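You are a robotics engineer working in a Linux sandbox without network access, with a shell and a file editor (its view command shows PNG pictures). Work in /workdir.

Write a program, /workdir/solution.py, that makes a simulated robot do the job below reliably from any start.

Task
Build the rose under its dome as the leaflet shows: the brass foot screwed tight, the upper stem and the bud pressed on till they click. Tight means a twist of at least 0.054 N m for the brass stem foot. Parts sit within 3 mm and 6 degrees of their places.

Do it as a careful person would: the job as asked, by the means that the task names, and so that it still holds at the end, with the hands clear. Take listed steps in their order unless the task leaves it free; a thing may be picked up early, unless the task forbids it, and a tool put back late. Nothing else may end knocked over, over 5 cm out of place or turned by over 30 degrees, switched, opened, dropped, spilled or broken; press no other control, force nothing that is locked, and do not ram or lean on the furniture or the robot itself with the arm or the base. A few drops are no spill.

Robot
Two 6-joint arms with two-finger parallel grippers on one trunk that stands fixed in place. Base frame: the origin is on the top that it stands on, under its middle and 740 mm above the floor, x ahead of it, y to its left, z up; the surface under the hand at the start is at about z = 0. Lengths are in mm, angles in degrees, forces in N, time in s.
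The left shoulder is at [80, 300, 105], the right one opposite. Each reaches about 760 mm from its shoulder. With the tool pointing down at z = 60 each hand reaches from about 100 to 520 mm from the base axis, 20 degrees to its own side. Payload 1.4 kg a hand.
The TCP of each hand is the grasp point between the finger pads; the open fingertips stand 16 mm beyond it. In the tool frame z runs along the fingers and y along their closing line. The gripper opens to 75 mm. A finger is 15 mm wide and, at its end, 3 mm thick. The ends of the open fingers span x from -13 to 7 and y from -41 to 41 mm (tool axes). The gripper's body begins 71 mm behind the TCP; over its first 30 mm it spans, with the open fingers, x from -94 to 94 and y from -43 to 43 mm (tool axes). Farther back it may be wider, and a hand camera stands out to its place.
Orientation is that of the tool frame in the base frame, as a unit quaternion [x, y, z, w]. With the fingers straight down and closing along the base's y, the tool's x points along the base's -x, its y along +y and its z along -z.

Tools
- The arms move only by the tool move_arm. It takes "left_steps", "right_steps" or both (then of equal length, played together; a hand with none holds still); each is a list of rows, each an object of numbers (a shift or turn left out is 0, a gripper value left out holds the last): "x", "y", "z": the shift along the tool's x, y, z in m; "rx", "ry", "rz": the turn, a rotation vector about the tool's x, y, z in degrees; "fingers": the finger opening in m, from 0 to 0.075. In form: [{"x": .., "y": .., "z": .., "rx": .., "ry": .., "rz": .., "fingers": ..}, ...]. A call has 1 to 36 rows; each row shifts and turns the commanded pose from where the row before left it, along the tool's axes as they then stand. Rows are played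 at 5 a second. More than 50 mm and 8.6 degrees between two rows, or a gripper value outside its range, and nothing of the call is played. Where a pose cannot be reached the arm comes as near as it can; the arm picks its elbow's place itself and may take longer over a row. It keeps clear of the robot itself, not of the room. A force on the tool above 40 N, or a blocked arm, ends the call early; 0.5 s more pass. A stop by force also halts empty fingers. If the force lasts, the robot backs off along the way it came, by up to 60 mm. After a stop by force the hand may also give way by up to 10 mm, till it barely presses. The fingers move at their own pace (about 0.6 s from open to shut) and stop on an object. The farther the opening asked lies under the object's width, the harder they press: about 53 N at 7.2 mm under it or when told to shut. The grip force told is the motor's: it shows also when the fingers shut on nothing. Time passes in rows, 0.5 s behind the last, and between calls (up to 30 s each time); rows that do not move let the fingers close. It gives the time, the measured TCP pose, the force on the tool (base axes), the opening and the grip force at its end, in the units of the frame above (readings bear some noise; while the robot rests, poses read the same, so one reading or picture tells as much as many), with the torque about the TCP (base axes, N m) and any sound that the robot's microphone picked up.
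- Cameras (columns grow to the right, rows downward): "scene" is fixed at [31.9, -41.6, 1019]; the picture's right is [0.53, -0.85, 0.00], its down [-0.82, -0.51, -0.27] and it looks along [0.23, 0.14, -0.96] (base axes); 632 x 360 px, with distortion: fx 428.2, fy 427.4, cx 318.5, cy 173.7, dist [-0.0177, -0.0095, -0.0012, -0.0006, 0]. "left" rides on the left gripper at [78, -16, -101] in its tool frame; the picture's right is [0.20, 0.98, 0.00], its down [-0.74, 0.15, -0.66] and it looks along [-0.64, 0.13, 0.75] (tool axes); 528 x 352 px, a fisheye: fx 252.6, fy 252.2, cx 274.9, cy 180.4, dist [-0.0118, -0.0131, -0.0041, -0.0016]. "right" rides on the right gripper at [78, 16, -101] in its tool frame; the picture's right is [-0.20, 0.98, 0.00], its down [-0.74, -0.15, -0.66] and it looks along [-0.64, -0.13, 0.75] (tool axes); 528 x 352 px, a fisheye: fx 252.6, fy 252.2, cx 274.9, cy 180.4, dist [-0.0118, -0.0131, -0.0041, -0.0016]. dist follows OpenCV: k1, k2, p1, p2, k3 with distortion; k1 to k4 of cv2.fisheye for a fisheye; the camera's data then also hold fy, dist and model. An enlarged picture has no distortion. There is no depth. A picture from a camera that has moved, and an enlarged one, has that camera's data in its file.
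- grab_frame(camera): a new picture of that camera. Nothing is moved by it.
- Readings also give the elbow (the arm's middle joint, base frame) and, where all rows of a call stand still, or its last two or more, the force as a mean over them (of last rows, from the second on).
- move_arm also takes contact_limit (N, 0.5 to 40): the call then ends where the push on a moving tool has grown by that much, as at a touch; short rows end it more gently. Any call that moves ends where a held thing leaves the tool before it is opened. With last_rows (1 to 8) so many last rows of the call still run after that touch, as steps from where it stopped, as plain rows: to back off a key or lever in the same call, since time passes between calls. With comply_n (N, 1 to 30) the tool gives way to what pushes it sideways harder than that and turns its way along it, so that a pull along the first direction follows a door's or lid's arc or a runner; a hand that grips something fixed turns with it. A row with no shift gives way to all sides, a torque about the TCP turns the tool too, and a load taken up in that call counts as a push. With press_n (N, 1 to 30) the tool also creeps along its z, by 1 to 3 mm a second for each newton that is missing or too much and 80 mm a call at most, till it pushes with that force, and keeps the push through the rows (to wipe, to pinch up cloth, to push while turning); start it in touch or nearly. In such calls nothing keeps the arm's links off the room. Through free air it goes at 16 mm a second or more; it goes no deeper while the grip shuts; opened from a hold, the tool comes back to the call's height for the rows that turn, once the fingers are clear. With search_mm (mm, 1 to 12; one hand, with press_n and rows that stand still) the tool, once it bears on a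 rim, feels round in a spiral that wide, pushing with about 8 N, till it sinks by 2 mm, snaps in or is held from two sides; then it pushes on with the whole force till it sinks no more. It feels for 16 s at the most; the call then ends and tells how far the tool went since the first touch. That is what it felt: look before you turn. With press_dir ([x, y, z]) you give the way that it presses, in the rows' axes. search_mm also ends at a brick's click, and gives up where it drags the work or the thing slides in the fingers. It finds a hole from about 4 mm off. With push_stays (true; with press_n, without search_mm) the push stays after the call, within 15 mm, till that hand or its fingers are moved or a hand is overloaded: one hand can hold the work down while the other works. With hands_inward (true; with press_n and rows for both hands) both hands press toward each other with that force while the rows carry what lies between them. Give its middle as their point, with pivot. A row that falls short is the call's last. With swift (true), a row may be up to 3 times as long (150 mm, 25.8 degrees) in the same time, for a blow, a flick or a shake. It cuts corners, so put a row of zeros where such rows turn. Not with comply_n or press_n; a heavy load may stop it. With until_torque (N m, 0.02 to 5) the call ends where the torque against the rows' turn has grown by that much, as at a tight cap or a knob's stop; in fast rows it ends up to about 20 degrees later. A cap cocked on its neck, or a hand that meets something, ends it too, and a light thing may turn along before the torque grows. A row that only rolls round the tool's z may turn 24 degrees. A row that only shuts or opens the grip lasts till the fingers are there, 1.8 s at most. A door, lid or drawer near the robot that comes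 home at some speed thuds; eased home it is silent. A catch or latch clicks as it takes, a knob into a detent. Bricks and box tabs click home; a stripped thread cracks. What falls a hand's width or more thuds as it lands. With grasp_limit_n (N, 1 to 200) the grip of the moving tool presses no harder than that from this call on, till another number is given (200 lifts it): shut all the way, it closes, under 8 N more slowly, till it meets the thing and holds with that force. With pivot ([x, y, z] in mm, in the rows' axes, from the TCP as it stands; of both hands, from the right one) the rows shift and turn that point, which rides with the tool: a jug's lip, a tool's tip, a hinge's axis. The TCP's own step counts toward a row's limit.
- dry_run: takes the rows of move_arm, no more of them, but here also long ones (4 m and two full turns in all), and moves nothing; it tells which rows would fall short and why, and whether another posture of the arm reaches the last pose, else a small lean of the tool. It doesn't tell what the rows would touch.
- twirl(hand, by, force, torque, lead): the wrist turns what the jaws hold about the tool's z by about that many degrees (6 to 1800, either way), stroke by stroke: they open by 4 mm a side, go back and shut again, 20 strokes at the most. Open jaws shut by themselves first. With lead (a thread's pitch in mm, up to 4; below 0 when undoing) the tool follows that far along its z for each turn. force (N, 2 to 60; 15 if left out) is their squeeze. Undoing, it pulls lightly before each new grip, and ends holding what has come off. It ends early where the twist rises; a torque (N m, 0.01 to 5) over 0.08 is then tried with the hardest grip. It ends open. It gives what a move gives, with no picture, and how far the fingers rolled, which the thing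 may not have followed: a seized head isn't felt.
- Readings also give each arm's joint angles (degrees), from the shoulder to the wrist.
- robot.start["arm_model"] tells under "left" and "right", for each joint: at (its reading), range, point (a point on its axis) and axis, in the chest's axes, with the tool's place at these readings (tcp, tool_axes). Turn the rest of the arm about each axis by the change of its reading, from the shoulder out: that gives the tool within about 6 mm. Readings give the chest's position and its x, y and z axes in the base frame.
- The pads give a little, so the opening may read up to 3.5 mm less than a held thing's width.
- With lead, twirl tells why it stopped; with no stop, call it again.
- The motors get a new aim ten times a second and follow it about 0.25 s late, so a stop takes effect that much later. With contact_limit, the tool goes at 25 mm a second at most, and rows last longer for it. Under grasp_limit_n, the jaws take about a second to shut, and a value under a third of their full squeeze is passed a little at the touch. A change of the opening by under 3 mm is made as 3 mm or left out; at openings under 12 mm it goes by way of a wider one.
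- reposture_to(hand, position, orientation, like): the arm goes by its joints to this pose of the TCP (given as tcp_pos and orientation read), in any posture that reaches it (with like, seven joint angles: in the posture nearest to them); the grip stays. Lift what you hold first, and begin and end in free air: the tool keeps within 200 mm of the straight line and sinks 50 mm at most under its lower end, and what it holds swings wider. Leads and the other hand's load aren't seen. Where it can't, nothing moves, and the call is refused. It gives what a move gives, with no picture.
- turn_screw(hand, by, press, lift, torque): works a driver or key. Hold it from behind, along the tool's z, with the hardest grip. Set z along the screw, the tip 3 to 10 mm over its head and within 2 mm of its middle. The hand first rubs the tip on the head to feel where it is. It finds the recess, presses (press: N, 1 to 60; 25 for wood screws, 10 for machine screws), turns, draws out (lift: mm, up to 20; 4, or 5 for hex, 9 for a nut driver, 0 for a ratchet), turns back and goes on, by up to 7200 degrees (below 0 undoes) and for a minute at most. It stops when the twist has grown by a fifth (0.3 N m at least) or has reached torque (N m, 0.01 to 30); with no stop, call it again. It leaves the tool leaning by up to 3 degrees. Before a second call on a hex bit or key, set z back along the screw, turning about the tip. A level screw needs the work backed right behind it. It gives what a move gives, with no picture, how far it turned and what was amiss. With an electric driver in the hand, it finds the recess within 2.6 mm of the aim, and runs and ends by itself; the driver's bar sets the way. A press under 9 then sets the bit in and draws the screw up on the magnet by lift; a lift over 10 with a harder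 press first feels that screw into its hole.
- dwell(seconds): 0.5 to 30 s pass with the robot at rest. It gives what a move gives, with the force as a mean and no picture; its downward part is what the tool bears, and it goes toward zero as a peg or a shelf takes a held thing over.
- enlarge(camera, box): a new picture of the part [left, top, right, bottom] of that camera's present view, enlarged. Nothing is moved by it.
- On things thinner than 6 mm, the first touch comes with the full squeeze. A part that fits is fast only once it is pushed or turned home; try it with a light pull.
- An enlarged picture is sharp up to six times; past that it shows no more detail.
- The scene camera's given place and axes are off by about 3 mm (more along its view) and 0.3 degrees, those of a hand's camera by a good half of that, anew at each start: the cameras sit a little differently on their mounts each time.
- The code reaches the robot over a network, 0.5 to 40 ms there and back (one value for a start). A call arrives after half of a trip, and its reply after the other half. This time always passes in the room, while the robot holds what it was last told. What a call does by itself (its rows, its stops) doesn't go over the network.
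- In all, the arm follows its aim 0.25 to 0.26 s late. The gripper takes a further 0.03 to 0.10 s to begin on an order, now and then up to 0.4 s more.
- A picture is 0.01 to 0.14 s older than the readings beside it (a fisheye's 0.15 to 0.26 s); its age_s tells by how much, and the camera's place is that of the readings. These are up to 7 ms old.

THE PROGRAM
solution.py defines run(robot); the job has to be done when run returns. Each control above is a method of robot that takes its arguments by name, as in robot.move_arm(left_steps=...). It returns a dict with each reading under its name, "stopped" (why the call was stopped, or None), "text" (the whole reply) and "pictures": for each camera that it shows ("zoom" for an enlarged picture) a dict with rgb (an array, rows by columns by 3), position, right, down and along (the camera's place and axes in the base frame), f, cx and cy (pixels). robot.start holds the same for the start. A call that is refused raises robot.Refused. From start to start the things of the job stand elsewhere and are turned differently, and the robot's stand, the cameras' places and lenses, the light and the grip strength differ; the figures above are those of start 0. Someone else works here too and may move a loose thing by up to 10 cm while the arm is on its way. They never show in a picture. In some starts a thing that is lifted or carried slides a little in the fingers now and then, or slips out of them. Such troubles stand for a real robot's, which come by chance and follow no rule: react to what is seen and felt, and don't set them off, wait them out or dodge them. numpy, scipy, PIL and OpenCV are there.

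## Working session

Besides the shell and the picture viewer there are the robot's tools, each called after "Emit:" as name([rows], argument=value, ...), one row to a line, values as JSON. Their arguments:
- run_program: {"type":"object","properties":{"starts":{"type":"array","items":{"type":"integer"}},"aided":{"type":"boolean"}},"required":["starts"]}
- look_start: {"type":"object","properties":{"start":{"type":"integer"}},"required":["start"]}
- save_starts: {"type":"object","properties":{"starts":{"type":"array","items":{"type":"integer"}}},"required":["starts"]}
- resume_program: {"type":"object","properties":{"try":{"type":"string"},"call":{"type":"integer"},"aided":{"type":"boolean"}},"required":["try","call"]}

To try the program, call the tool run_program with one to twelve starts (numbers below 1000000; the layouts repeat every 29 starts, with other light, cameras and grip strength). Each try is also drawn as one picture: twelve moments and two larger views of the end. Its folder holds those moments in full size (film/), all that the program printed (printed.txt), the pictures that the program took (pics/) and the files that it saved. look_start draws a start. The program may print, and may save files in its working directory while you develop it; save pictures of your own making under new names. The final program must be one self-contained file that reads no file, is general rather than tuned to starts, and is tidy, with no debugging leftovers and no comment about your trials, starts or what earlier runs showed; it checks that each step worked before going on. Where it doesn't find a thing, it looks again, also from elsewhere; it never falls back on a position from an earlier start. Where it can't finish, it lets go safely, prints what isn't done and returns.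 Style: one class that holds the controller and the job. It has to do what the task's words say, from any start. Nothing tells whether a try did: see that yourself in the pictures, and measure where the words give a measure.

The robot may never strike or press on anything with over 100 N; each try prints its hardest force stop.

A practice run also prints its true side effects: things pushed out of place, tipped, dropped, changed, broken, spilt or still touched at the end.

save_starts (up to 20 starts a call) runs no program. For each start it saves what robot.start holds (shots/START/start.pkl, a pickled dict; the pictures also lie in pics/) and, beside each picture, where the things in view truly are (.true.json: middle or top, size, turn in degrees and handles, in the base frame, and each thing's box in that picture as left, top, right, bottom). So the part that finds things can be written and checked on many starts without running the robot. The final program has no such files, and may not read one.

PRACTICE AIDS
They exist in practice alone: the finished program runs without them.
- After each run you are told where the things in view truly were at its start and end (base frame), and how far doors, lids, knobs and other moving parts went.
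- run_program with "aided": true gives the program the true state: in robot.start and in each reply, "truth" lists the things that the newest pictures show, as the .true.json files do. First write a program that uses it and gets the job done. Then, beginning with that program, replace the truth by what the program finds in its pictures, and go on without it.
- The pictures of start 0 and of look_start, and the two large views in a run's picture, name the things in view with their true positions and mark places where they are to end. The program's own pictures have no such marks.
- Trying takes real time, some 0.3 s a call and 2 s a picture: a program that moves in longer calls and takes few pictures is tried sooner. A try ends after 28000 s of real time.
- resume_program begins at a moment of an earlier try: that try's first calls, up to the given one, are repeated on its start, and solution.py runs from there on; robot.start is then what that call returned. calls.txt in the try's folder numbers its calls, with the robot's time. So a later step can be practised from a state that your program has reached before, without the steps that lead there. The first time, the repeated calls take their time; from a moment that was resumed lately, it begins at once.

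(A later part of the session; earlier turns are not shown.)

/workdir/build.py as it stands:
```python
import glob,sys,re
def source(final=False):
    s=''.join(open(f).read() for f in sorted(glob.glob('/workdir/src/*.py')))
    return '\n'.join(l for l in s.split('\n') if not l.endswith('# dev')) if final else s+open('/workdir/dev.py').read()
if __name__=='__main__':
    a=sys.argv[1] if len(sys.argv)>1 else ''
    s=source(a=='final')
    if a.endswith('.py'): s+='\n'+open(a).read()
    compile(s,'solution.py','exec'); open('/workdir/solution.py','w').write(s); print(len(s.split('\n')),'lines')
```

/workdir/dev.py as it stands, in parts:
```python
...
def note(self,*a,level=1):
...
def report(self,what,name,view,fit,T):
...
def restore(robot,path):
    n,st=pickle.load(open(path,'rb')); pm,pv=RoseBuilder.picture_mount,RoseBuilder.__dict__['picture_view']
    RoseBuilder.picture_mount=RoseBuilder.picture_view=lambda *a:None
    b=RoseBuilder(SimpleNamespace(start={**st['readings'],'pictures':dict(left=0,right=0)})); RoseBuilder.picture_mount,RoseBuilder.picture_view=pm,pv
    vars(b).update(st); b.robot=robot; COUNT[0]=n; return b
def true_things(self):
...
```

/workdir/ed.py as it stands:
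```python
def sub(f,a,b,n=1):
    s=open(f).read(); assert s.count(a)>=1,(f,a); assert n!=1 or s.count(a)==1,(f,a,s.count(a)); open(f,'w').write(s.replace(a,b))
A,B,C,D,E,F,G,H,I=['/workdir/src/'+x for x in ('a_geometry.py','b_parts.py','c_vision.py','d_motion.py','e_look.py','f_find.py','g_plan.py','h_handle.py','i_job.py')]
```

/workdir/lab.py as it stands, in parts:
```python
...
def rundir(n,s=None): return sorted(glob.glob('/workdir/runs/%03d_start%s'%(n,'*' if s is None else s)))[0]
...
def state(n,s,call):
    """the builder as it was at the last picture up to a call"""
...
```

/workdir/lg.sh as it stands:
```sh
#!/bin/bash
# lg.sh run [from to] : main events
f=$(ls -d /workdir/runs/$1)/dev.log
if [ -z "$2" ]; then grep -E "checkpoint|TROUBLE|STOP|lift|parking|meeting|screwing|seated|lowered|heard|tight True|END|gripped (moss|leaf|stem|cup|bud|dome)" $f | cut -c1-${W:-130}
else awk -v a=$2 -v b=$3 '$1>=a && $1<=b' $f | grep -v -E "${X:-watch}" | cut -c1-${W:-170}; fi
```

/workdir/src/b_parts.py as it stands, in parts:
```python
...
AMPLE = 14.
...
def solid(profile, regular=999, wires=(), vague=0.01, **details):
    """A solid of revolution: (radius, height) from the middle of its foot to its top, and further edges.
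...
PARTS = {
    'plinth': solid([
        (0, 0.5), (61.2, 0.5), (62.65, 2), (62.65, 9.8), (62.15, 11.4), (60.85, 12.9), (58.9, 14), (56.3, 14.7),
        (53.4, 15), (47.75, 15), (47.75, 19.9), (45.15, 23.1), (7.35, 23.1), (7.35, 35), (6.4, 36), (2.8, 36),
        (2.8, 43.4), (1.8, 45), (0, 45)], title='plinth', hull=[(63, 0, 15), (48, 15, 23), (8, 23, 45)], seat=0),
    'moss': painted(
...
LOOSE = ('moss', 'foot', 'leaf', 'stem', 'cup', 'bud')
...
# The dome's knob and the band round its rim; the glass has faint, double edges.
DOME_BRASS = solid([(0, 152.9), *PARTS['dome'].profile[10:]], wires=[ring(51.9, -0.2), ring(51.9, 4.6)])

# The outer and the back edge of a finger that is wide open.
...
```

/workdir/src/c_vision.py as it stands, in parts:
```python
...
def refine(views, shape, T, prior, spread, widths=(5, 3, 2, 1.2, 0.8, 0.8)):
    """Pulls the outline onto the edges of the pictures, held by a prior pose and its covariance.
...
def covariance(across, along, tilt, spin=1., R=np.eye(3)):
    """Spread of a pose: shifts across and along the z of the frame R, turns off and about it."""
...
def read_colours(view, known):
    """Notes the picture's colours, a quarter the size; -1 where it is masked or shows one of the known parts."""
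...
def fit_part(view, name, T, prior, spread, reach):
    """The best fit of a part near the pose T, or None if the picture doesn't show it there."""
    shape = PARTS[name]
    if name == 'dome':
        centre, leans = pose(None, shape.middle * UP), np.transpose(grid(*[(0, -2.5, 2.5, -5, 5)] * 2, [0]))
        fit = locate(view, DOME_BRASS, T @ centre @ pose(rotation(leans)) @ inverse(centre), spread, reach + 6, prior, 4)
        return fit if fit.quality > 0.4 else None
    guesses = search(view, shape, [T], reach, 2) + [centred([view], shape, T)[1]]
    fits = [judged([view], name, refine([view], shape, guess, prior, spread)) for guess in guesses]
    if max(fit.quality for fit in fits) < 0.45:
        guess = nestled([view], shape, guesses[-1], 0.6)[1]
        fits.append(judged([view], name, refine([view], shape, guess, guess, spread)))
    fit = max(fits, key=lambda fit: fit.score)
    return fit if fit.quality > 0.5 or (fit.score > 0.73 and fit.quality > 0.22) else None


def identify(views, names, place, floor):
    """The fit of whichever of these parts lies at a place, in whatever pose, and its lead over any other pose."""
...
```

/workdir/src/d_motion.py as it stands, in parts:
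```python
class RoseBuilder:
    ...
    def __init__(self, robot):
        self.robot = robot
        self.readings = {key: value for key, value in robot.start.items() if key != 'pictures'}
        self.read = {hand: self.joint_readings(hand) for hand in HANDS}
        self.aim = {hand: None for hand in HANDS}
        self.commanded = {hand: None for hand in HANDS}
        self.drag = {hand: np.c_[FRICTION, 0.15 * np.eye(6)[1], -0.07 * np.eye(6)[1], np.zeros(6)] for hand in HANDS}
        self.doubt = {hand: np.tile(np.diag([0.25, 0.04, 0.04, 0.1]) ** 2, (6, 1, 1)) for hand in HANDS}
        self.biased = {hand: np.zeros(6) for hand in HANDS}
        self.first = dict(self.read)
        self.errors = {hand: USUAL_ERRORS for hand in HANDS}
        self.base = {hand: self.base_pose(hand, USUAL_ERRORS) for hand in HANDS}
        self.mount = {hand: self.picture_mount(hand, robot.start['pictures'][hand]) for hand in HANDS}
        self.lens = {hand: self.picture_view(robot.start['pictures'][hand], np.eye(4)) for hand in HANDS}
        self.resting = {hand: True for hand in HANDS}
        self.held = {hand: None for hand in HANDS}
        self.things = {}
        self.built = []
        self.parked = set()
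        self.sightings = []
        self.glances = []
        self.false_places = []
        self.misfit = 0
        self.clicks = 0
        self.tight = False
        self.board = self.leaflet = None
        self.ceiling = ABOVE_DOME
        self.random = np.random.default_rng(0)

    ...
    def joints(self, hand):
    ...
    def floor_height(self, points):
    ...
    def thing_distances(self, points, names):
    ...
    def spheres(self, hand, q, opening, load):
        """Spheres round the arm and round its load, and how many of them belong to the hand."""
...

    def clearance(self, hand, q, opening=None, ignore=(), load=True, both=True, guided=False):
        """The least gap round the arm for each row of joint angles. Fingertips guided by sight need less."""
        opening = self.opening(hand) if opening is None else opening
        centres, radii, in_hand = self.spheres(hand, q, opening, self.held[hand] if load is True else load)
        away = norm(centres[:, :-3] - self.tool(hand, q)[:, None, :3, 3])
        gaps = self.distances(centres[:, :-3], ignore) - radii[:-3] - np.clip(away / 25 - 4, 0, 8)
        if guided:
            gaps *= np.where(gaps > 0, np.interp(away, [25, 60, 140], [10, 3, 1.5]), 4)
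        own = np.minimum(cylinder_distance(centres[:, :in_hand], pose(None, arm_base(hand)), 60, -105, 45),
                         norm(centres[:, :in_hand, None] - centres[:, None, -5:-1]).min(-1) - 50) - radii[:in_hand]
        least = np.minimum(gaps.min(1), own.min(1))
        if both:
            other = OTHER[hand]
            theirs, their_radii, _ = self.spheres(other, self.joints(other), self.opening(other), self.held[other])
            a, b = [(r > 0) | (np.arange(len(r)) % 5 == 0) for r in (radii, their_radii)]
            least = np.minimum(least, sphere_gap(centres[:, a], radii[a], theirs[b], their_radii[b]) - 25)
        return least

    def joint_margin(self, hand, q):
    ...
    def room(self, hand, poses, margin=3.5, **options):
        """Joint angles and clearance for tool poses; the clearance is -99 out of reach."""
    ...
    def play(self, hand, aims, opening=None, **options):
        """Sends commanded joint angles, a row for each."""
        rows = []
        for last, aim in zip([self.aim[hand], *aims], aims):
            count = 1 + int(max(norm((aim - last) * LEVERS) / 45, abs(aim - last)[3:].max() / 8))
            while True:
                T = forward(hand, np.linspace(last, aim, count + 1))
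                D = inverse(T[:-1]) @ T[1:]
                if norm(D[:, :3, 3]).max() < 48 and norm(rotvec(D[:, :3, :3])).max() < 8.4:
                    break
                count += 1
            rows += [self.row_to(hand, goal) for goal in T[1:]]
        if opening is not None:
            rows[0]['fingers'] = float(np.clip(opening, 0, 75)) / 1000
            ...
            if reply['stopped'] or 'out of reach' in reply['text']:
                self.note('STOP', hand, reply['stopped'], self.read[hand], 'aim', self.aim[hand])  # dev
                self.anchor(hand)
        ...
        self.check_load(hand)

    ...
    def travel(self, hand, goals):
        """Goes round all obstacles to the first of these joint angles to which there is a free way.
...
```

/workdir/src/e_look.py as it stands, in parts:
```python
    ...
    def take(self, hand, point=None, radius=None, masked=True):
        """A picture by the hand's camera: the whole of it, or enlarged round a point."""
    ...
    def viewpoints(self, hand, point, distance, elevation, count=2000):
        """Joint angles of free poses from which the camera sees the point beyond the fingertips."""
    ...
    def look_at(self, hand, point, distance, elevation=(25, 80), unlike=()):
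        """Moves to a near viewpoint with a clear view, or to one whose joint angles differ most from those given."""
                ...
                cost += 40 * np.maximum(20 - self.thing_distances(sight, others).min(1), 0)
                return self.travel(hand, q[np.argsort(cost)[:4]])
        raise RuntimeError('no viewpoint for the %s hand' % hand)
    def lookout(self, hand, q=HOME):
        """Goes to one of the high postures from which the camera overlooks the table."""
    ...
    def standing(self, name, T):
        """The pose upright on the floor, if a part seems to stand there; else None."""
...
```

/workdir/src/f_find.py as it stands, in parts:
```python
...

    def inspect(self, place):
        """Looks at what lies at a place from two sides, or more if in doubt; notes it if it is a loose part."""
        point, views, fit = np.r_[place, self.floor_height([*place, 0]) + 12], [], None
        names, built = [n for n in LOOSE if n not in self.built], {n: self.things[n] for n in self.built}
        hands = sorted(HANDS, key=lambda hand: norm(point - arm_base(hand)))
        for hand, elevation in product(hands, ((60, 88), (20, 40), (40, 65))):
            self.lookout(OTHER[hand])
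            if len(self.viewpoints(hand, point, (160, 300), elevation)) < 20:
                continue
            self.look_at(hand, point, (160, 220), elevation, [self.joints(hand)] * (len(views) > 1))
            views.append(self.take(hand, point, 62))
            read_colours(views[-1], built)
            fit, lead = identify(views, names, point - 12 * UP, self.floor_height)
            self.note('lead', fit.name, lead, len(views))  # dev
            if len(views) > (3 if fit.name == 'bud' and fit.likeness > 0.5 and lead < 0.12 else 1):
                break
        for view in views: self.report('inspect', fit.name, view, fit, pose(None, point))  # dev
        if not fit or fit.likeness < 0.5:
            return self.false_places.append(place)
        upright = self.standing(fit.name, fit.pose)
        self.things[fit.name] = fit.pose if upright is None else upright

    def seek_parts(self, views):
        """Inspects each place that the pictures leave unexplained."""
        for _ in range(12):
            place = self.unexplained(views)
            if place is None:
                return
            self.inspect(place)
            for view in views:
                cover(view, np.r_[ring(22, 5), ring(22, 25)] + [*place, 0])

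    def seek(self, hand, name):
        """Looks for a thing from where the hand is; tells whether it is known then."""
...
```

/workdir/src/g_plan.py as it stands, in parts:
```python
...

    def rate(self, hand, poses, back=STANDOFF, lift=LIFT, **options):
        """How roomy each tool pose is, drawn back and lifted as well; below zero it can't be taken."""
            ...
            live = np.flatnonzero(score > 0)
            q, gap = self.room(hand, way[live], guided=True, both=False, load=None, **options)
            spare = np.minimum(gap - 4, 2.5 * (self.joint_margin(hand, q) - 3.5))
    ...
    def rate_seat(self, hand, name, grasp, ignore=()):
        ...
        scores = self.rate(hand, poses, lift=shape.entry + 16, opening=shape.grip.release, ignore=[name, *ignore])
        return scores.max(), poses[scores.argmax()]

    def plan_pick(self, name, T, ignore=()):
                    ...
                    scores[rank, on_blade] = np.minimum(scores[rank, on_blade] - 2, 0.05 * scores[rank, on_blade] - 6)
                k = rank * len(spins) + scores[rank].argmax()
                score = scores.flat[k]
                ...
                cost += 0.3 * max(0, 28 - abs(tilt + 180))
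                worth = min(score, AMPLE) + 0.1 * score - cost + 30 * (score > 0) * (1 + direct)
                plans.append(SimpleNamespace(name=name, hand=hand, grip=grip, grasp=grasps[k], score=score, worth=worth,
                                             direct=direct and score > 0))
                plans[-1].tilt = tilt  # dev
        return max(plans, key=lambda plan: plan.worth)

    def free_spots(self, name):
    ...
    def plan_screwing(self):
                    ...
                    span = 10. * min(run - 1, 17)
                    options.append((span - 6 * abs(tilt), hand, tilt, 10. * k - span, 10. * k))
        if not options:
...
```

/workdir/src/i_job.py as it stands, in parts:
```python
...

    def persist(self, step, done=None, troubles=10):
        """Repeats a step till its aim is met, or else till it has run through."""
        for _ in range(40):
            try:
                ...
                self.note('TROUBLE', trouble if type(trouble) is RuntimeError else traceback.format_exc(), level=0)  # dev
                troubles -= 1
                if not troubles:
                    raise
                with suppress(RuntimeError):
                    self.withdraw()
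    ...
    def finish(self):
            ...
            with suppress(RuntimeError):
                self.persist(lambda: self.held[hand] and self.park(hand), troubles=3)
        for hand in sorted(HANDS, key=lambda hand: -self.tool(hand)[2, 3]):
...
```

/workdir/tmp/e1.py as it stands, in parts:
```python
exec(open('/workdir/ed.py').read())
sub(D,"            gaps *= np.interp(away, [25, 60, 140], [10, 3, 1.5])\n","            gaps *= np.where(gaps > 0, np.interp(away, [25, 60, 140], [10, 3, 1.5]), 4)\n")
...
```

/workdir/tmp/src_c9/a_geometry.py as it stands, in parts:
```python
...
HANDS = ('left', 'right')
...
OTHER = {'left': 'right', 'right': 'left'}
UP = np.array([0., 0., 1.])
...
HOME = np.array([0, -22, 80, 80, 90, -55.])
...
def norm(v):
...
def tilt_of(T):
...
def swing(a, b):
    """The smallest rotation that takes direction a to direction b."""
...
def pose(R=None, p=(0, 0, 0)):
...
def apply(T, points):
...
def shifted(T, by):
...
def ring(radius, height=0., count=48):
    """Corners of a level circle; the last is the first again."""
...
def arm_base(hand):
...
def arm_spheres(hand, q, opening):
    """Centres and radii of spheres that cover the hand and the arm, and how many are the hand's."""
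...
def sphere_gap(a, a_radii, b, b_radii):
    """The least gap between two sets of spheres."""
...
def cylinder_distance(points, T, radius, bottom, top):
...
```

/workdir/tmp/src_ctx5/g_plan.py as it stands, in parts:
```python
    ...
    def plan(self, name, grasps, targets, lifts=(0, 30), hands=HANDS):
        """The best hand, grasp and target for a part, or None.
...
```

Emit:
resume_program(try="049_start70", call=566)

```text
start 70: the program ran to its end; ended at 1284 s after 18 calls; force stops 0; side effects: none; picture: runs/050_start70/film.png
truly, at the start (base frame, mm): round plinth middle [305.0, -32.0, 32.0], turned -91.0 degrees; moss ring middle [262.0, 103.0, 15.0], turned -91.0 degrees; leaf trio middle [314.0, 212.0, 16.0], turned -148.0 degrees; petal cup middle [372.0, 102.0, 23.0], turned -91.0 degrees; clear dome middle [405.0, -169.0, 100.0], turned -91.0 degrees; brass stem foot middle [417.0, -76.0, 16.0], turned -16.0 degrees; upper stem middle [186.0, -215.0, 11.0], turned 109.0 degrees; inner bud middle [409.0, 340.0, 20.0], turned 13.0 degrees; rose dome board middle [335.0, -33.0, 9.0], turned -91.0 degrees; kraft stock box middle [688.0, 304.0, 23.0], turned -88.0 degrees; rose dome leaflet middle [613.0, -51.0, 133.0], turned -94.0 degrees; kraft stock box middle [688.0, 396.0, 23.0], turned -94.0 degrees
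truly, at the end (base frame, mm): round plinth middle [304.0, -35.0, 32.0], turned -91.0 degrees; moss ring middle [304.0, -35.0, 38.0], turned 83.0 degrees; leaf trio middle [298.0, -31.0, 88.0], turned 141.0 degrees; petal cup middle [372.0, 102.0, 23.0], turned -91.0 degrees; clear dome middle [405.0, -169.0, 100.0], turned -91.0 degrees; brass stem foot middle [304.0, -35.0, 73.0], turned -64.0 degrees; upper stem middle [186.0, -215.0, 11.0], turned 109.0 degrees; inner bud middle [472.0, 308.0, 20.0], turned 14.0 degrees; rose dome board middle [335.0, -33.0, 9.0], turned -91.0 degrees
clock: 1283.4
left_tcp_pos: [170.1, -209.4, 66.6]
left_orientation: [0.989, 0.085, -0.014, 0.123]
left_ft_force: [-0.7, 9.8, -2.3]
left_moment: [0.08, 0.0, 0.07]
left_grip_width: 28.2
left_gripper_force: 0.1
left_joint angles: [81.9, 46.2, 0.0, 54.4, 65.3, 87.6, -88.0]
left_elbow: [90.0, 92.0, 288.0]
left hand out of reach, approached as far as the arm can: row 9 (row 9: the arm would meet the other arm; short by 5.0 mm and 1.0 degrees)
right_tcp_pos: [296.8, -337.0, 332.7]
right_orientation: [-0.433, 0.829, -0.161, 0.314]
right_ft_force: [0.2, 0.5, 0.4]
right_moment: [-0.04, -0.01, -0.03]
right_grip_width: 32.5
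right_gripper_force: 0.0
right_joint angles: [-0.7, -22.2, 0.0, 80.3, 80.5, 89.4, -55.5]
right_elbow: [-20.1, -299.1, 349.9]
left joints allow a turn about the tool's z of: [20.0, 0.0]
chest position: [-0.1, -0.0, 105.1]
chest axes: [[1.0, 0.0, 0.0], [0.0, 1.0, 0.0], [0.0, 0.0, 1
the left arm was stopped: out of reach
[[ 124. -175.  222.   36.]
 [ 133. -235.  236.   40.]
 [ 121. -158.  294.   42.]
 [ 114. -108.  292.   45.]
 [ 106.  -58.  290.   45.]
 [  99.   -9.  288.   45.]
 [  92.   41.  286.   45.]
 [  85.   91.  284.   45.]
 [  80.  130.  248.   42.]
 [  76.  168.  212.   42.]
 [  71.  206.  176.   42.]
 [  66.  244.  140.   42.]
 [  61.  283.  104.   42.]] [ 168.9  -205.84   58.53] {'left': array([ 81.79,  46.08,  54.48,  65.31,  87.71, -88.  ]), 'right': array([ -0.64, -22.18,  80.3 ,  80.5 ,  89.35, -55.51])}
```

```bash
cd /workdir; cat > tmp/g1.py <<'E'
exec(open('/workdir/lab.py').read())
qr=np.array([-0.64,-22.18,80.3,80.5,89.35,-55.51])
for ql in ([82.56,47.59,53.68,64.18,87.19,-88.82],[81.79,46.08,54.48,65.31,87.71,-88.]):
    a,ra,n=arm_spheres('left',np.array(ql),30); b,rb,m=arm_spheres('right',qr,30)
    D=norm(a[:,None]-b)-ra[:,None]-rb
    for k in np.argsort(D.ravel())[:4]:
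        i,j=np.unravel_index(k,D.shape); print(i-n,j-m,a[i].round(),ra[i],b[j].round(),rb[j],D[i,j].round(1))
    print(cylinder_distance(a,pose(None,arm_base('right')),60,-105,45).min())
E
python tmp/g1.py; grep -l "out of reach" runs/*/dev.log; grep -h "STOP" runs/04[0-9]*/dev.log | cut -c1-150 | grep -v "None \[ 8[12]"
```

```text
-13 11 [  89. -243.  152.] 14.0 [  60. -300.  154.] 42.0 8.4
-28 12 [  93. -247.  121.] 0.0 [  80. -300.  105.] 42.0 14.9
-22 12 [  77. -249.  131.] 0.0 [  80. -300.  105.] 42.0 15.3
-16 11 [  77. -245.  145.] 0.0 [  60. -300.  154.] 42.0 15.8
-6.485455916081371
-13 11 [  97. -237.  159.] 14.0 [  60. -300.  154.] 42.0 17.5
-22 11 [  85. -243.  138.] 0.0 [  60. -300.  154.] 42.0 21.7
-16 11 [  85. -240.  153.] 0.0 [  60. -300.  154.] 42.0 23.2
-22 12 [  85. -243.  138.] 0.0 [  80. -300.  105.] 42.0 24.0
1.7810150903332556
runs/012_start0/dev.log
runs/014_start9/dev.log
runs/028_start9/dev.log
runs/039_start42/dev.log
runs/044_start30/dev.log
runs/045_start43/dev.log
runs/049_start70/dev.log
527  1211 STOP left stopped in row 11 (left hand): the held thing left the tool; the commanded pose is now the measured one [ 49.42  24.15  88.83  65.
577  1206 STOP left stopped in row 10 (left hand): the held thing left the tool; the commanded pose is now the measured one [ 45.29  28.7   82.2   67.
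508  1111 AT STOP [-0.12, -0.1, -0.12] [2.8, -0.2, 2.1]
508  1111 STOP left stopped in row 12 (left hand): the torque grew by the amount asked; the commanded pose is now the measured one [35.75 21.19 92.51 
422   981 STOP right stopped in row 4 (right hand): the torque grew by the amount asked; the commanded pose is now the measured one [  70.37   12.92  
449  1033 STOP right stopped in row 5 (right hand): the torque grew by the amount asked; the commanded pose is now the measured one [  70.48   13.19  
476  1085 STOP right stopped in row 6 (right hand): the torque grew by the amount asked; the commanded pose is now the measured one [  70.49   13.08  
504  1140 STOP right stopped in row 5 (right hand): the torque grew by the amount asked; the commanded pose is now the measured one [  70.47   13.1   
530  1189 STOP right stopped in row 4 (right hand): the torque grew by the amount asked; the commanded pose is now the measured one [  69.96   12.73  
556  1239 STOP right stopped in row 5 (right hand): the torque grew by the amount asked; the commanded pose is now the measured one [  70.22   13.13  
583  1292 STOP right stopped in row 6 (right hand): the torque grew by the amount asked; the commanded pose is now the measured one [ 70.61  14.42 100
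610  1344 STOP right stopped in row 5 (right hand): the torque grew by the amount asked; the commanded pose is now the measured one [ 70.48  14.07 100
635  1392 STOP right stopped in row 6 (right hand): the torque grew by the amount asked; the commanded pose is now the measured one [ 70.34  14.18 100
664  1449 STOP right stopped in row 4 (right hand): the torque grew by the amount asked; the commanded pose is now the measured one [  70.1    12.38  
689  1497 STOP right stopped in row 6 (right hand): the torque grew by the amount asked; the commanded pose is now the measured one [ 70.62  13.85 100
714  1545 STOP right stopped in row 9 (right hand): the torque grew by the amount asked; the commanded pose is now the measured one [ 70.39  17.3   96
741  1598 STOP right stopped in row 5 (right hand): the torque grew by the amount asked; the commanded pose is now the measured one [ 70.52  14.   100
770  1655 STOP right stopped in row 5 (right hand): the torque grew by the amount asked; the commanded pose is now the measured one [  70.55   12.69  
795  1703 STOP right stopped in row 5 (right hand): the torque grew by the amount asked; the commanded pose is now the measured one [  70.27   13.46  
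821  1753 STOP right stopped in row 5 (right hand): the torque grew by the amount asked; the commanded pose is now the measured one [  70.3    13.69  
847  1803 STOP right stopped in row 6 (right hand): the torque grew by the amount asked; the commanded pose is now the measured one [ 70.41  14.34 100
873  1852 STOP right stopped in row 5 (right hand): the torque grew by the amount asked; the commanded pose is now the measured one [  70.46   13.31  
900  1905 STOP right stopped in row 5 (right hand): the torque grew by the amount asked; the commanded pose is now the measured one [  70.4    13.28  
925  1952 STOP right stopped in row 5 (right hand): the torque grew by the amount asked; the commanded pose is now the measured one [  70.03   13.56  
950  2000 STOP right stopped in row 5 (right hand): the torque grew by the amount asked; the commanded pose is now the measured one [  70.1    13.65  
975  2047 STOP right stopped in row 5 (right hand): the torque grew by the amount asked; the commanded pose is now the measured one [  69.98   13.78  
1001  2097 STOP right stopped in row 5 (right hand): the torque grew by the amount asked; the commanded pose is now the measured one [  70.     13.87 
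1029  2152 STOP right stopped in row 4 (right hand): the torque grew by the amount asked; the commanded pose is now the measured one [  69.91   13.4  
1054  2199 STOP right stopped in row 6 (right hand): the torque grew by the amount asked; the commanded pose is now the measured one [  69.89   14.07 
1081  2253 STOP right stopped in row 8 (right hand): the torque grew by the amount asked; the commanded pose is now the measured one [ 70.    16.78  9
1106  2302 STOP right stopped in row 5 (right hand): the torque grew by the amount asked; the commanded pose is now the measured one [  69.67   13.52 
1131  2350 STOP right stopped in row 6 (right hand): the torque grew by the amount asked; the commanded pose is now the measured one [ 69.84  14.45 10
1158  2406 STOP right stopped in row 15 (right hand): the torque grew by the amount asked; the commanded pose is now the measured one [ 67.23  22.89  
370   812 STOP right stopped in row 5 (right hand): the torque grew by the amount asked; the commanded pose is now the measured one [ 51.97  15.19  99
398   867 STOP right stopped in row 5 (right hand): the torque grew by the amount asked; the commanded pose is now the measured one [ 51.78  15.15  99
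424   917 STOP right stopped in row 5 (right hand): the torque grew by the amount asked; the commanded pose is now the measured one [ 51.88  15.75  98
452   972 STOP right stopped in row 5 (right hand): the torque grew by the amount asked; the commanded pose is now the measured one [ 51.98  15.64  98
477  1020 STOP right stopped in row 5 (right hand): the torque grew by the amount asked; the commanded pose is now the measured one [ 51.94  15.9   98
503  1072 STOP right stopped in row 8 (right hand): the torque grew by the amount asked; the commanded pose is now the measured one [ 51.91  18.8   94
529  1123 STOP right stopped in row 5 (right hand): the torque grew by the amount asked; the commanded pose is now the measured one [ 52.32  15.21  99
557  1179 STOP right stopped in row 5 (right hand): the torque grew by the amount asked; the commanded pose is now the measured one [ 51.84  15.    99
583  1229 STOP right stopped in row 6 (right hand): the torque grew by the amount asked; the commanded pose is now the measured one [ 52.    15.86  98
609  1281 STOP right stopped in row 8 (right hand): the torque grew by the amount asked; the commanded pose is now the measured one [ 52.54  18.4   95
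635  1331 STOP right stopped in row 4 (right hand): the torque grew by the amount asked; the commanded pose is now the measured one [  52.21   14.89  
664  1389 STOP right stopped in row 6 (right hand): the torque grew by the amount asked; the commanded pose is now the measured one [ 52.5   16.26  98
693  1447 STOP right stopped in row 5 (right hand): the torque grew by the amount asked; the commanded pose is now the measured one [ 52.11  15.82  99
719  1497 STOP right stopped in row 5 (right hand): the torque grew by the amount asked; the commanded pose is now the measured one [ 52.05  15.71  99
748  1555 STOP right stopped in row 5 (right hand): the torque grew by the amount asked; the commanded pose is now the measured one [ 51.97  15.39  99
774  1605 STOP right stopped in row 5 (right hand): the torque grew by the amount asked; the commanded pose is now the measured one [ 51.89  15.88  99
809  1680 STOP right stopped in row 6 (right hand): the torque grew by the amount asked; the commanded pose is now the measured one [ 51.81  16.28  98
835  1731 STOP right stopped in row 5 (right hand): the torque grew by the amount asked; the commanded pose is now the measured one [ 51.53  16.21  98
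862  1785 STOP right stopped in row 7 (right hand): the torque grew by the amount asked; the commanded pose is now the measured one [ 51.7   18.99  95
887  1834 STOP right stopped in row 5 (right hand): the torque grew by the amount asked; the commanded pose is now the measured one [ 51.58  15.94  99
913  1884 STOP right stopped in row 4 (right hand): the torque grew by the amount asked; the commanded pose is now the measured one [  51.41   15.29  
941  1939 STOP right stopped in row 5 (right hand): the torque grew by the amount asked; the commanded pose is now the measured one [ 51.58  15.81  99
338   759 STOP left stopped in row 8 (left hand): the held thing left the tool; the commanded pose is now the measured one [ 39.92   7.71 112.2   58.5
371   826 STOP left stopped in row 7 (left hand): the held thing left the tool; the commanded pose is now the measured one [ 40.61   7.69 112.71  57.6
396   864 STOP left stopped in row 7 (left hand): the held thing left the tool; the commanded pose is now the measured one [ 41.19   7.46 112.67  58.1
486  1044 STOP right stopped in row 7 (right hand): the torque grew by the amount asked; the commanded pose is now the measured one [ 51.21  19.87  92
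604  1343 STOP right stopped in row 10 (right hand): the torque grew by the amount asked; the commanded pose is now the measured one [ 51.61  23.68  8
384   832 STOP right stopped in row 4 (right hand): the torque grew by the amount asked; the commanded pose is now the measured one [  52.47   21.29  
413   889 STOP right stopped in row 5 (right hand): the torque grew by the amount asked; the commanded pose is now the measured one [  52.54   21.92  
441   943 STOP right stopped in row 6 (right hand): the torque grew by the amount asked; the commanded pose is now the measured one [  52.67   21.9   
469   998 STOP right stopped in row 6 (right hand): the torque grew by the amount asked; the commanded pose is now the measured one [  52.68   21.98  
495  1048 STOP right stopped in row 5 (right hand): the torque grew by the amount asked; the commanded pose is now the measured one [  52.69   21.8   
524  1104 STOP right stopped in row 4 (right hand): the torque grew by the amount asked; the commanded pose is now the measured one [  52.51   21.04  
551  1157 STOP right stopped in row 5 (right hand): the torque grew by the amount asked; the commanded pose is now the measured one [  52.81   21.69  
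577  1206 STOP right stopped in row 5 (right hand): the torque grew by the amount asked; the commanded pose is now the measured one [  52.57   21.83  
603  1257 STOP right stopped in row 5 (right hand): the torque grew by the amount asked; the commanded pose is now the measured one [  52.66   21.7   
629  1306 STOP right stopped in row 5 (right hand): the torque grew by the amount asked; the commanded pose is now the measured one [  52.52   21.65  
658  1363 STOP right stopped in row 5 (right hand): the torque grew by the amount asked; the commanded pose is now the measured one [  52.71   21.47  
683  1411 STOP right stopped in row 5 (right hand): the torque grew by the amount asked; the commanded pose is now the measured one [  52.69   21.34  
711  1465 STOP right stopped in row 4 (right hand): the torque grew by the amount asked; the commanded pose is now the measured one [  52.47   21.11  
736  1513 STOP right stopped in row 6 (right hand): the torque grew by the amount asked; the commanded pose is now the measured one [  52.77   21.86  
763  1565 STOP right stopped in row 5 (right hand): the torque grew by the amount asked; the commanded pose is now the measured one [  52.45   21.38  
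789  1615 STOP right stopped in row 5 (right hand): the torque grew by the amount asked; the commanded pose is now the measured one [  52.68   21.55  
815  1665 STOP right stopped in row 6 (right hand): the torque grew by the amount asked; the commanded pose is now the measured one [ 52.8   22.43  91
841  1716 STOP right stopped in row 6 (right hand): the torque grew by the amount asked; the commanded pose is now the measured one [ 52.7   22.86  90
866  1765 STOP right stopped in row 7 (right hand): the torque grew by the amount asked; the commanded pose is now the measured one [ 52.68  24.61  88
915  1879 STOP right stopped in row 5 (right hand): the torque grew by the amount asked; the commanded pose is now the measured one [  52.26   21.63  
407   907 STOP right stopped in row 10 (right hand): the held thing left the tool; the commanded pose is now the measured one [ 64.66  36.2   69.28  7
735  1614 STOP right stopped in row 6 (right hand): the force on the tool passed its limit at 40 N (the readings are from after the stop); the command
```

```bash
cd /workdir; X="watch|base" W=120 ./lg.sh 049_start58 745 815; for s in 60 62 59; do ./lg.sh 049_start$s | grep -E "lowered|seated" | cut -c1-70 | tr '\n' ';'; echo; done
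```

```text
745  1622   down 0 [-0.73  0.3  12.47] ft [-2.4, 2.0, 3.8]
746  1624   down 1 [-0.39  0.03 12.46] ft [-0.5, 0.4, 5.1]
748  1630   down 2 [-0.58 -0.03 12.64] ft [0.2, -0.7, 6.6]
750  1635   down 3 [ 0.26  0.23 12.45] ft [-1.2, -0.9, 6.6]
752  1640   down 4 [-1.24  0.97 12.36] ft [-0.3, 1.4, 5.7]
754  1645   down 5 [-0.03 -0.13 12.25] ft [-0.4, 3.0, 3.5]
756  1650   down 6 [-0.86  2.04 12.35] ft [-1.0, 2.8, 3.9]
758  1655   down 7 [-1.96 -0.78 12.33] ft [1.2, 0.8, 6.3]
760  1660   down 8 [ 1.19  0.38 11.94] ft [-3.3, 3.6, -1.1]
762  1665   down 9 [-5.24  1.91 10.88] ft [2.4, -4.4, 4.9]
763  1668   down 0 [-4.56  1.81 10.94] ft [1.3, -3.3, 4.1]
764  1670   down 1 [-4.76  1.74 11.07] ft [-1.6, 0.3, 5.5]
766  1675   down 2 [-2.11  0.19 11.96] ft [-2.7, 4.0, 3.5]
768  1680   down 3 [-3.03  2.43 11.68] ft [1.9, -5.4, 6.0]
770  1685   down 4 [-4.03  0.96 11.8 ] ft [0.5, 0.5, 7.3]
772  1690   down 5 [-3.52  0.7  11.82] ft [-2.1, -0.2, 7.1]
774  1696   down 6 [-3.39  4.53 10.22] ft [1.2, -3.2, 5.4]
776  1701   down 7 [-4.06  2.68 10.72] ft [-3.5, 7.7, -2.1]
778  1706   down 8 [-2.69  2.71 11.6 ] ft [-4.0, 4.2, 0.3]
780  1711   down 9 [-3.94  1.97 11.41] ft [0.3, -0.2, 9.9]
782  1716   down 10 [-3.58  2.05 11.15] ft [-2.0, 2.9, 6.5]
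784  1721   down 11 [-2.06  2.06 11.13] ft [1.5, -3.9, 6.7]
784  1721 lowered cup 10.22
784  1721 TROUBLE the petal cup does not go down to its seat
788  1727 load cup left q 0.55 like 0.89 shown 1.00 [215.08   5.15 151.67] tilt 3.68 shift [ 0.89 -1.74  0.88] turn 3.51
789  1727 offset cup [ 0.64 -0.75 32.61] 3.68
796  1742 load cup left q 0.44 like 0.89 shown 1.00 [213.97   6.09 140.62] tilt 0.20 shift [-0.02  0.01 -0.01] turn 0.18
797  1742 offset cup [ 0.31 -0.71 21.12] 0.20
801  1750 load cup left q 0.46 like 0.82 shown 1.00 [213.21   8.28 142.07] tilt 7.05 shift [-0.76  1.1   1.52] turn 6.81
802  1750 offset cup [-1.76  1.87 23.18] 7.05
805  1755 load cup left q 0.52 like 0.86 shown 1.00 [215.     7.94 137.39] tilt 2.37 shift [ 0.    1.12 -2.34] turn 2.37
806  1755 offset cup [ 0.43  1.66 17.89] 2.37
809  1763   down 0 [ 0.15  0.11 18.52] ft [-0.6, -0.7, 1.5]
810  1766   down 0 [-0.76 -0.53 15.44] ft [-0.7, -0.6, 1.8]
811  1768   down 0 [ 0.13 -0.34 12.77] ft [3.3, -5.2, 3.5]
812  1771   down 0 [ 0.57 -0.01  8.92] ft [0.4, -0.6, 1.2]
813  1774   down 0 [ 0.47 -0.64  6.84] ft [1.8, -3.3, 2.1]
814  1776   down 0 [ 0.73 -1.22  4.71] ft [0.6, 0.0, 1.8]
815  1779   down 0 [ 1.09 -1.1   3.1 ] ft [-0.3, 0.1, 1.4]
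230   536 lowered moss -0.17;236   544 seated moss [-0.75 -0.33 -0.52] 0.50;341   745 lowered foot 4.13;347   754 seated foot [ 0.35 -0.07  4.23] 0.75;517  1122 lowered leaf 4.83;523  1131 seated leaf [-0.33 -0.09  0.18] 0.50;650  1388 lowered stem -0.01;728  1534 lowered cup 0.80;734  1542 seated cup [ 0.51 -0.31  0.27] 1.92;787  1648 lowered bud 1.79;880  1824 lowered dome 2.22;886  1832 seated dome [ 1.45 -1.27  1.48] 0.17;904  1870 seated dome [ 0.9  -0.02  0.62] 0.01;
211   488 lowered moss -1.03;217   497 seated moss [-0.66  0.71 -1.26] 0.74;355   774 lowered foot 4.61;361   783 seated foot [0.53 0.47 3.13] 0.23;537  1171 lowered leaf 3.70;543  1180 seated leaf [-1.01  0.82  0.37] 0.26;695  1487 lowered stem 0.61;782  1656 lowered cup 1.21;788  1665 seated cup [ 0.17 -0.27  0.68] 0.65;823  1732 lowered bud 1.58;906  1889 lowered dome 0.85;912  1898 seated dome [-0.78  0.37  0.62] 0.09;928  1928 seated dome [-1.1   1.03  1.23] 0.15;
214   501 lowered moss -0.55;220   509 seated moss [-0.96  1.06 -2.31] 0.70;345   764 lowered foot 3.96;351   773 seated foot [ 0.33 -0.15  3.16] 0.46;701  1553 lowered leaf 4.28;707  1561 seated leaf [-0.91 -0.77  1.49] 0.30;894  1946 lowered stem 0.57;957  2073 lowered cup 1.67;963  2081 seated cup [-0.31 -0.27  0.39] 0.53;1026  2212 lowered bud -0.89;
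```

```bash
cd /workdir; cp -r src tmp/src_c10; cat > tmp/e2.py <<'E'
exec(open('/workdir/ed.py').read())
# dome: the knob alone may vouch for the fit
sub(B,"""DOME_BRASS = solid([(0, 152.9), *PARTS['dome'].profile[10:]], wires=[ring(51.9, -0.2), ring(51.9, 4.6)])
""","""DOME_KNOB = solid([(0, 152.9), *PARTS['dome'].profile[10:]])
DOME_BRASS = solid(DOME_KNOB.profile, wires=[ring(51.9, -0.2), ring(51.9, 4.6)])
""")
sub(C,"""        return fit if fit.quality > 0.4 else None
""","""        knob = refine([view], DOME_KNOB, fit.pose, fit.pose, covariance(0.5, 0.5, 0.1), (1.2, 0.8))
        return fit if max(fit.quality, (fit.quality + knob.quality) / 2) > 0.4 else None
""")
# the resting arm is an obstacle in planning
sub(D,'''    def clearance(self, hand, q, opening=None, ignore=(), load=True, both=True, guided=False):
        """The least gap round the arm for each row of joint angles. Fingertips guided by sight need less."""
        opening = self.opening(hand) if opening is None else opening
        centres, radii, in_hand = self.spheres(hand, q, opening, self.held[hand] if load is True else load)
''','''    def clearance(self, hand, q, opening=None, ignore=(), planned=False):
        """The least gap round the arm for each row of joint angles.

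        For a planned pose the hands count as empty, the other as at home, and the fingertips, being guided
        by sight, need less room."""
        other, opening = OTHER[hand], self.opening(hand) if opening is None else opening
        centres, radii, in_hand = self.spheres(hand, q, opening, not planned and self.held[hand])
''')
sub(D,"        if guided:\n","        if planned:\n")
sub(D,'''        least = np.minimum(gaps.min(1), own.min(1))
        if both:
            other = OTHER[hand]
            theirs, their_radii, _ = self.spheres(other, self.joints(other), self.opening(other), self.held[other])
            a, b = [(r > 0) | (np.arange(len(r)) % 5 == 0) for r in (radii, their_radii)]
            least = np.minimum(least, sphere_gap(centres[:, a], radii[a], theirs[b], their_radii[b]) - 25)
        return least
''','''        theirs, their_radii, _ = self.spheres(other, HOME if planned else self.joints(other), self.opening(other),
                                              not planned and self.held[other])
        a, b = [(r > 0) | (np.arange(len(r)) % 5 == 0) for r in (radii, their_radii)]
        apart = sphere_gap(centres[:, a], radii[a], theirs[b], their_radii[b]) - 25
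        return np.min([gaps.min(1), own.min(1), apart], 0)
''')
sub(G,"guided=True, both=False, load=None, **options","planned=True, **options")
# chance in choices after repeated trouble
sub(D,"        self.clicks = 0\n","        self.clicks = 0\n        self.repeats = 0\n")
sub(G,'''    def rate(self, hand, poses''','''    def whim(self, scores):
        """Chance that is added to feasible choices: the more, the oftener the same trouble has come."""
        return self.random.uniform(0, min(6 * self.repeats ** 2, 90), np.shape(scores)) * (np.asarray(scores) > 2)

    def rate(self, hand, poses''')
sub(G,"        return scores.max(), poses[scores.argmax()]\n","        return scores.max(), poses[(scores + self.whim(scores) / 2).argmax()]\n")
sub(G,"k = rank * len(spins) + scores[rank].argmax()","k = rank * len(spins) + (scores[rank] + self.whim(scores[rank]) / 3).argmax()")
sub(G,"""                worth = min(score, AMPLE) + 0.1 * score - cost + 30 * (score > 0) * (1 + direct)
""","""                bonus = 30 + direct * (30 if upright or name in self.parked else min(2 * score, 30))
                worth = min(score, AMPLE) + 0.1 * score - cost + bonus * (score > 0)
""")
sub(G,"        return max(plans, key=lambda plan: plan.worth)\n","        return max(plans, key=lambda plan: plan.worth + self.whim(plan.score))\n")
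sub(G,"options.append((span - 6 * abs(tilt), hand,","options.append((span - 6 * abs(tilt) + 2 * self.whim(run), hand,")
sub(E,"                return self.travel(hand, q[np.argsort(cost)[:4]])","                return self.travel(hand, q[np.argsort(cost - 8 * self.whim(cost))[:4]])")
sub(I,'''    def persist(self, step, done=None, troubles=10):
        """Repeats a step till its aim is met, or else till it has run through."""
        for _ in range(40):''','''    def persist(self, step, done=None, patience=14):
        """Repeats a step till its aim is met, or else till it has run through."""
        troubles, self.repeats = [], 0
        for _ in range(50):''')
sub(I,'''                troubles -= 1
                if not troubles:
                    raise
''','''                troubles.append(str(trouble)[:40])
                self.repeats = troubles.count(troubles[-1])
                if len(troubles) >= patience:
                    raise
''')
s=open(I).read().replace('troubles=3','patience=3'); open(I,'w').write(s)
sub(D,"self.note('STOP', hand, reply['stopped'],","self.note('STOP', hand, reply['stopped'] or re.findall('out of reach.*', reply['text']),")
# a neighbour may be identified in place of what lies at the place
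s=open(F).read(); a=s.index("    def inspect(self, place):"); b=s.index("    def seek_parts(")
s=s[:a]+'''    def inspect(self, place):
        """Looks at what lies at a place from two sides, or more if in doubt, and notes the loose parts there."""
        point, views, fit = np.r_[place, self.floor_height([*place, 0]) + 12], [], None
        known = {name: self.things[name] for name in self.built}

        def best_fit():
            for view in views:
                read_colours(view, known)
            return identify(views, [name for name in LOOSE if name not in known], point - 12 * UP, self.floor_height)

        hands = sorted(HANDS, key=lambda hand: norm(point - arm_base(hand)))
        for hand, elevation in product(hands, ((60, 88), (20, 40), (40, 65))):
            self.lookout(OTHER[hand])
            if len(self.viewpoints(hand, point, (160, 300), elevation)) < 20:
                continue
            self.look_at(hand, point, (160, 220), elevation, [self.joints(hand)] * (len(views) > 1))
            views.append(self.take(hand, point, 62))
            fit, lead = best_fit()
            self.note('lead', fit.name, lead, len(views))  # dev
            if len(views) > (3 if fit.name == 'bud' and fit.likeness > 0.5 and lead < 0.12 else 1):
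                break
        while fit and fit.likeness > 0.5:
            for view in views: self.report('inspect', fit.name, view, fit, pose(None, point))  # dev
            before, upright = self.things.get(fit.name), self.standing(fit.name, fit.pose)
            self.things[fit.name] = known[fit.name] = fit.pose if upright is None else upright
            anew = before is None or norm(before[:3, 3] - fit.pose[:3, 3]) > 15
            if anew and self.thing_distances(point, [fit.name]) < 12:
                return
            fit = best_fit()[0] if set(LOOSE) - set(known) else None
        self.note('false place', place, fit and fit.name, fit and fit.likeness)  # dev
        self.false_places.append(place)

'''+s[b:]; open(F,'w').write(s)
E
python tmp/e2.py; grep -n "both=\|guided\|load=None" src/*.py; cat > tmp/i3.py <<'E'
exec(open('/workdir/lab.py').read())
d=rundir(49,65)
for calls,place in (([164,167],[420,-8]),([208,213],[422,-12]),([283,288],[424,-10]),([184,186],[356,88]),([191,194],[356,26]),([119,124,133],[370,58])):
    vs=views(d,'zoom',calls); b=state(49,65,calls[-1]); known={}; names=list(LOOSE)
    for k in range(3):
        for v in vs: read_colours(v,known)
        f,lead=identify(vs,[n for n in names if n not in known],np.r_[place,9.],b.floor_height)
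        print(calls,f.name,'like %.2f q %.2f'%(f.likeness,f.quality),apply(f.pose,PARTS[f.name].middle*UP),'tilt %.0f'%tilt_of(f.pose)); known[f.name]=f.pose
        if f.likeness<.5: break
for v in views(rundir(49,59),'zoom',[1052,1061,1068]):
    T=v.things['dome']; prior=pose(swing(T[:3,2],UP)@T[:3,:3],[*T[:2,3],9]); spread=covariance(10,1.2,.6,4)
    for sh in (0,40,-40,70):
        f=fit_part(v,'dome',shifted(T,[0,sh,0]),shifted(prior,[0,sh,0]),spread,10); print(sh,f and f.quality,end='; ')
    print()
E
python tmp/i3.py
```

```text
src/a_geometry.py:1:"""Builds the rose under its dome with two soft arms, guided by their hand cameras.
src/d_motion.py:130:        For a planned pose the hands count as empty, the other as at home, and the fingertips, being guided
[164, 167] cup like 0.89 q 0.68 [416.84  41.13  22.23] tilt 1
[164, 167] foot like 0.75 q 0.69 [406.73 -16.9   15.55] tilt 97
[164, 167] stem like 0.37 q 0.43 [420.79  -6.36  15.61] tilt 46
[208, 213] cup like 0.86 q 0.69 [417.05  42.9   20.6 ] tilt 2
[208, 213] foot like 0.74 q 0.59 [406.62 -16.61  15.12] tilt 97
[208, 213] stem like 0.40 q 0.40 [419.37  -4.7   14.69] tilt 122
[283, 288] cup like 0.90 q 0.69 [418.53  43.48  18.95] tilt 3
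[283, 288] foot like 0.78 q 0.67 [406.81 -16.28  14.63] tilt 97
[283, 288] stem like 0.33 q 0.36 [420.21  -4.34  16.78] tilt 122
[184, 186] cup like 0.87 q 0.72 [416.87  41.13  23.04] tilt 1
[184, 186] leaf like 0.06 q 0.41 [417.62 -21.71  13.64] tilt 10
[191, 194] cup like 0.74 q 0.68 [416.03  42.06  22.96] tilt 1
[191, 194] foot like 0.72 q 0.64 [406.73 -15.93  15.96] tilt 100
[191, 194] stem like 0.30 q 0.48 [421.23  -5.21  16.88] tilt 74
[119, 124, 133] cup like 0.53 q 0.35 [407.9   48.32  27.52] tilt 26
[119, 124, 133] bud like 0.17 q 0.17 [353.74  62.57  30.38] tilt 2
0 0.36312027259939966; 40 None; -40 None; 70 None; 
0 0.39560059890334526; 40 None; -40 None; 70 None; 
0 0.39705368964837534; 40 None; -40 None; 70 None; 
```

```bash
cd /workdir; cat > tmp/e3.py <<'E'
exec(open('/workdir/ed.py').read())
sub(F,"        self.false_places.append(place)\n\n    def seek_parts","        if self.thing_distances(point, LOOSE) > 12:\n            self.false_places.append(place)\n\n    def seek_parts")
sub('/workdir/dev.py',"    vars(b).update(st); b.robot=robot","    vars(b).update(st); b.repeats=0; b.robot=robot")
E
python tmp/e3.py; (python tmp/plans.py 0 1 2 3 4 5 6 7 > tmp/o1 & python tmp/plans.py 8 9 10 11 12 13 14 > tmp/o2; wait); cat tmp/o1 tmp/o2 | sed -E 's/meet\([^)]*\) t[0-9]+ a[0-9]+ /m /g; s/park\([^)]*\)/P/g' | cut -c1-330
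```

```text
0 7s | moss:l t0 15 | foot:r t-125 14 m n145 s11 P | foot:l t0 26 screw r t0 150 | leaf:l t6 19 | stem:r t-255 19 m n277 s13 P | stem:l t12 28 | cup:l t18 30 | bud:l t18 23 | dome:r t53 29
1 7s | moss:r t0 15 | foot:l t-75 24 m n367 s14 P | foot:r t0 25 screw r t0 170 | leaf:l t12 3 | stem:r t-85 8 m n388 s14 P | stem:l t18 25 | cup:r t18 3 | bud:l t24 25 | dome:r t53 29
2 1s | moss:l t0 15 | leaf:l t6 21 | cup:l t18 29 | bud:l t18 23 | dome:l t53 28
3 7s | moss:l t0 15 | foot:l t-255 27 m n143 s14 P | foot:r t0 22 screw r t0 170 | leaf:l t6 14 | stem:r t-255 19 m n290 s15 P | stem:l t12 24 | cup:l t18 28 | bud:l t18 20 | dome:r t53 29
4 8s | moss:l t0 15 | foot:r t-255 24 m n481 s15 P | foot:r t0 19 screw r t0 170 | leaf:l t12 11 | stem:l t90 21* P | stem:l t-255 16 m n389 s14 P | stem:r t12 25 | cup:r t18 21 | bud:l t24 29 | dome:r t53 29
5 8s | moss:l t0 15 | foot:r t-255 8 m n502 s15 P | foot:r t0 21 screw r t0 170 | leaf:l t12 8 | stem:r t-245 24 m n443 s13 P | stem:r t18 30 | cup:r t18 19 | bud:l t24 28 | dome:r t53 29
6 9s | moss:r t0 15 | foot:r t-245 18 m n393 s16 P | foot:l t12 29 screw r t0 130 | leaf:l t12 3 | stem:r t-85 22 m n342 s14 P | stem:l t18 25 | cup:l t0 23* P | cup:r t18 29 | bud:r t18 23 | dome:r t53 23
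7 7s | moss:l t0 15 | foot:l t-255 28 m n276 s14 P | foot:r t0 24 screw r t0 170 | leaf:l t36 3* | stem:r t-85 25 m n429 s14 P | stem:l t18 29 | cup:r t18 28 | bud:l t24 29 | dome:r t53 28
8 4s | moss:l t0 15 | leaf:l t12 24 | stem:r t-115 24 m n379 s13 P | stem:l t12 23 | cup:l t18 28 | bud:l t18 20 | dome:r t53 29
9 7s | moss:l t0 15 | foot:r t-255 20 m n414 s14 P | foot:l t0 24 screw l t0 170 | leaf:l t6 15 | stem:r t-75 16 m n113 s13 P | stem:l t12 25 | cup:l t18 29 | bud:l t18 21 | dome:l t53 27
10 8s | moss:l t0 15 | foot:l t90 21* P | foot:l t-255 16 m n251 s13 P | foot:r t0 15 screw l t0 170 | leaf:l t6 18 | stem:r t-85 26 m n382 s13 P | stem:l t12 27 | cup:l t18 30 | bud:l t18 22 | dome:l t53 27
11 7s | moss:l t0 15 | foot:r t-95 30 m n426 s16 P | foot:l t12 30 screw l t6 170 | leaf:l t12 7 | stem:r t-95 21 m n331 s14 P | stem:l t18 27 | cup:l t18 2 | bud:l t24 28 | dome:l t61 29
12 11s | moss:r t0 15 | foot:l t-245 10 m n265 s14 P | foot:r t0 23 screw r t0 170 | leaf:l t12 19 | stem:r t80 10* P | stem:r t-85 24 m n463 s15 P | stem:l t18 29 | cup:l t18 15 | bud:l t-145 30 m n88 s8 P | bud:r t18 20 | dome:r t53 30
13 8s | moss:r t0 15 | foot:r t-105 23 m n450 s12 P | foot:r t0 21 screw r t0 170 | leaf:l t0 24* P | leaf:r t12 29 | stem:r t-85 21 m n578 s13 P | stem:r t6 13 | cup:r t12 16 | bud:r t24 30 | dome:r t53 29
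14 8s | moss:l t0 15 | dome:l t53 30 P | foot:r t-105 21 m n157 s13 P | foot:l t0 25 screw r t0 100 | leaf:l t6 21 | stem:r t-85 21 m n205 s13 P | stem:l t12 27 | cup:l t12 14 | bud:l t18 24 | dome:r t53 30
```

```bash
cd /workdir
python build.py
```

```text
2240 lines
```

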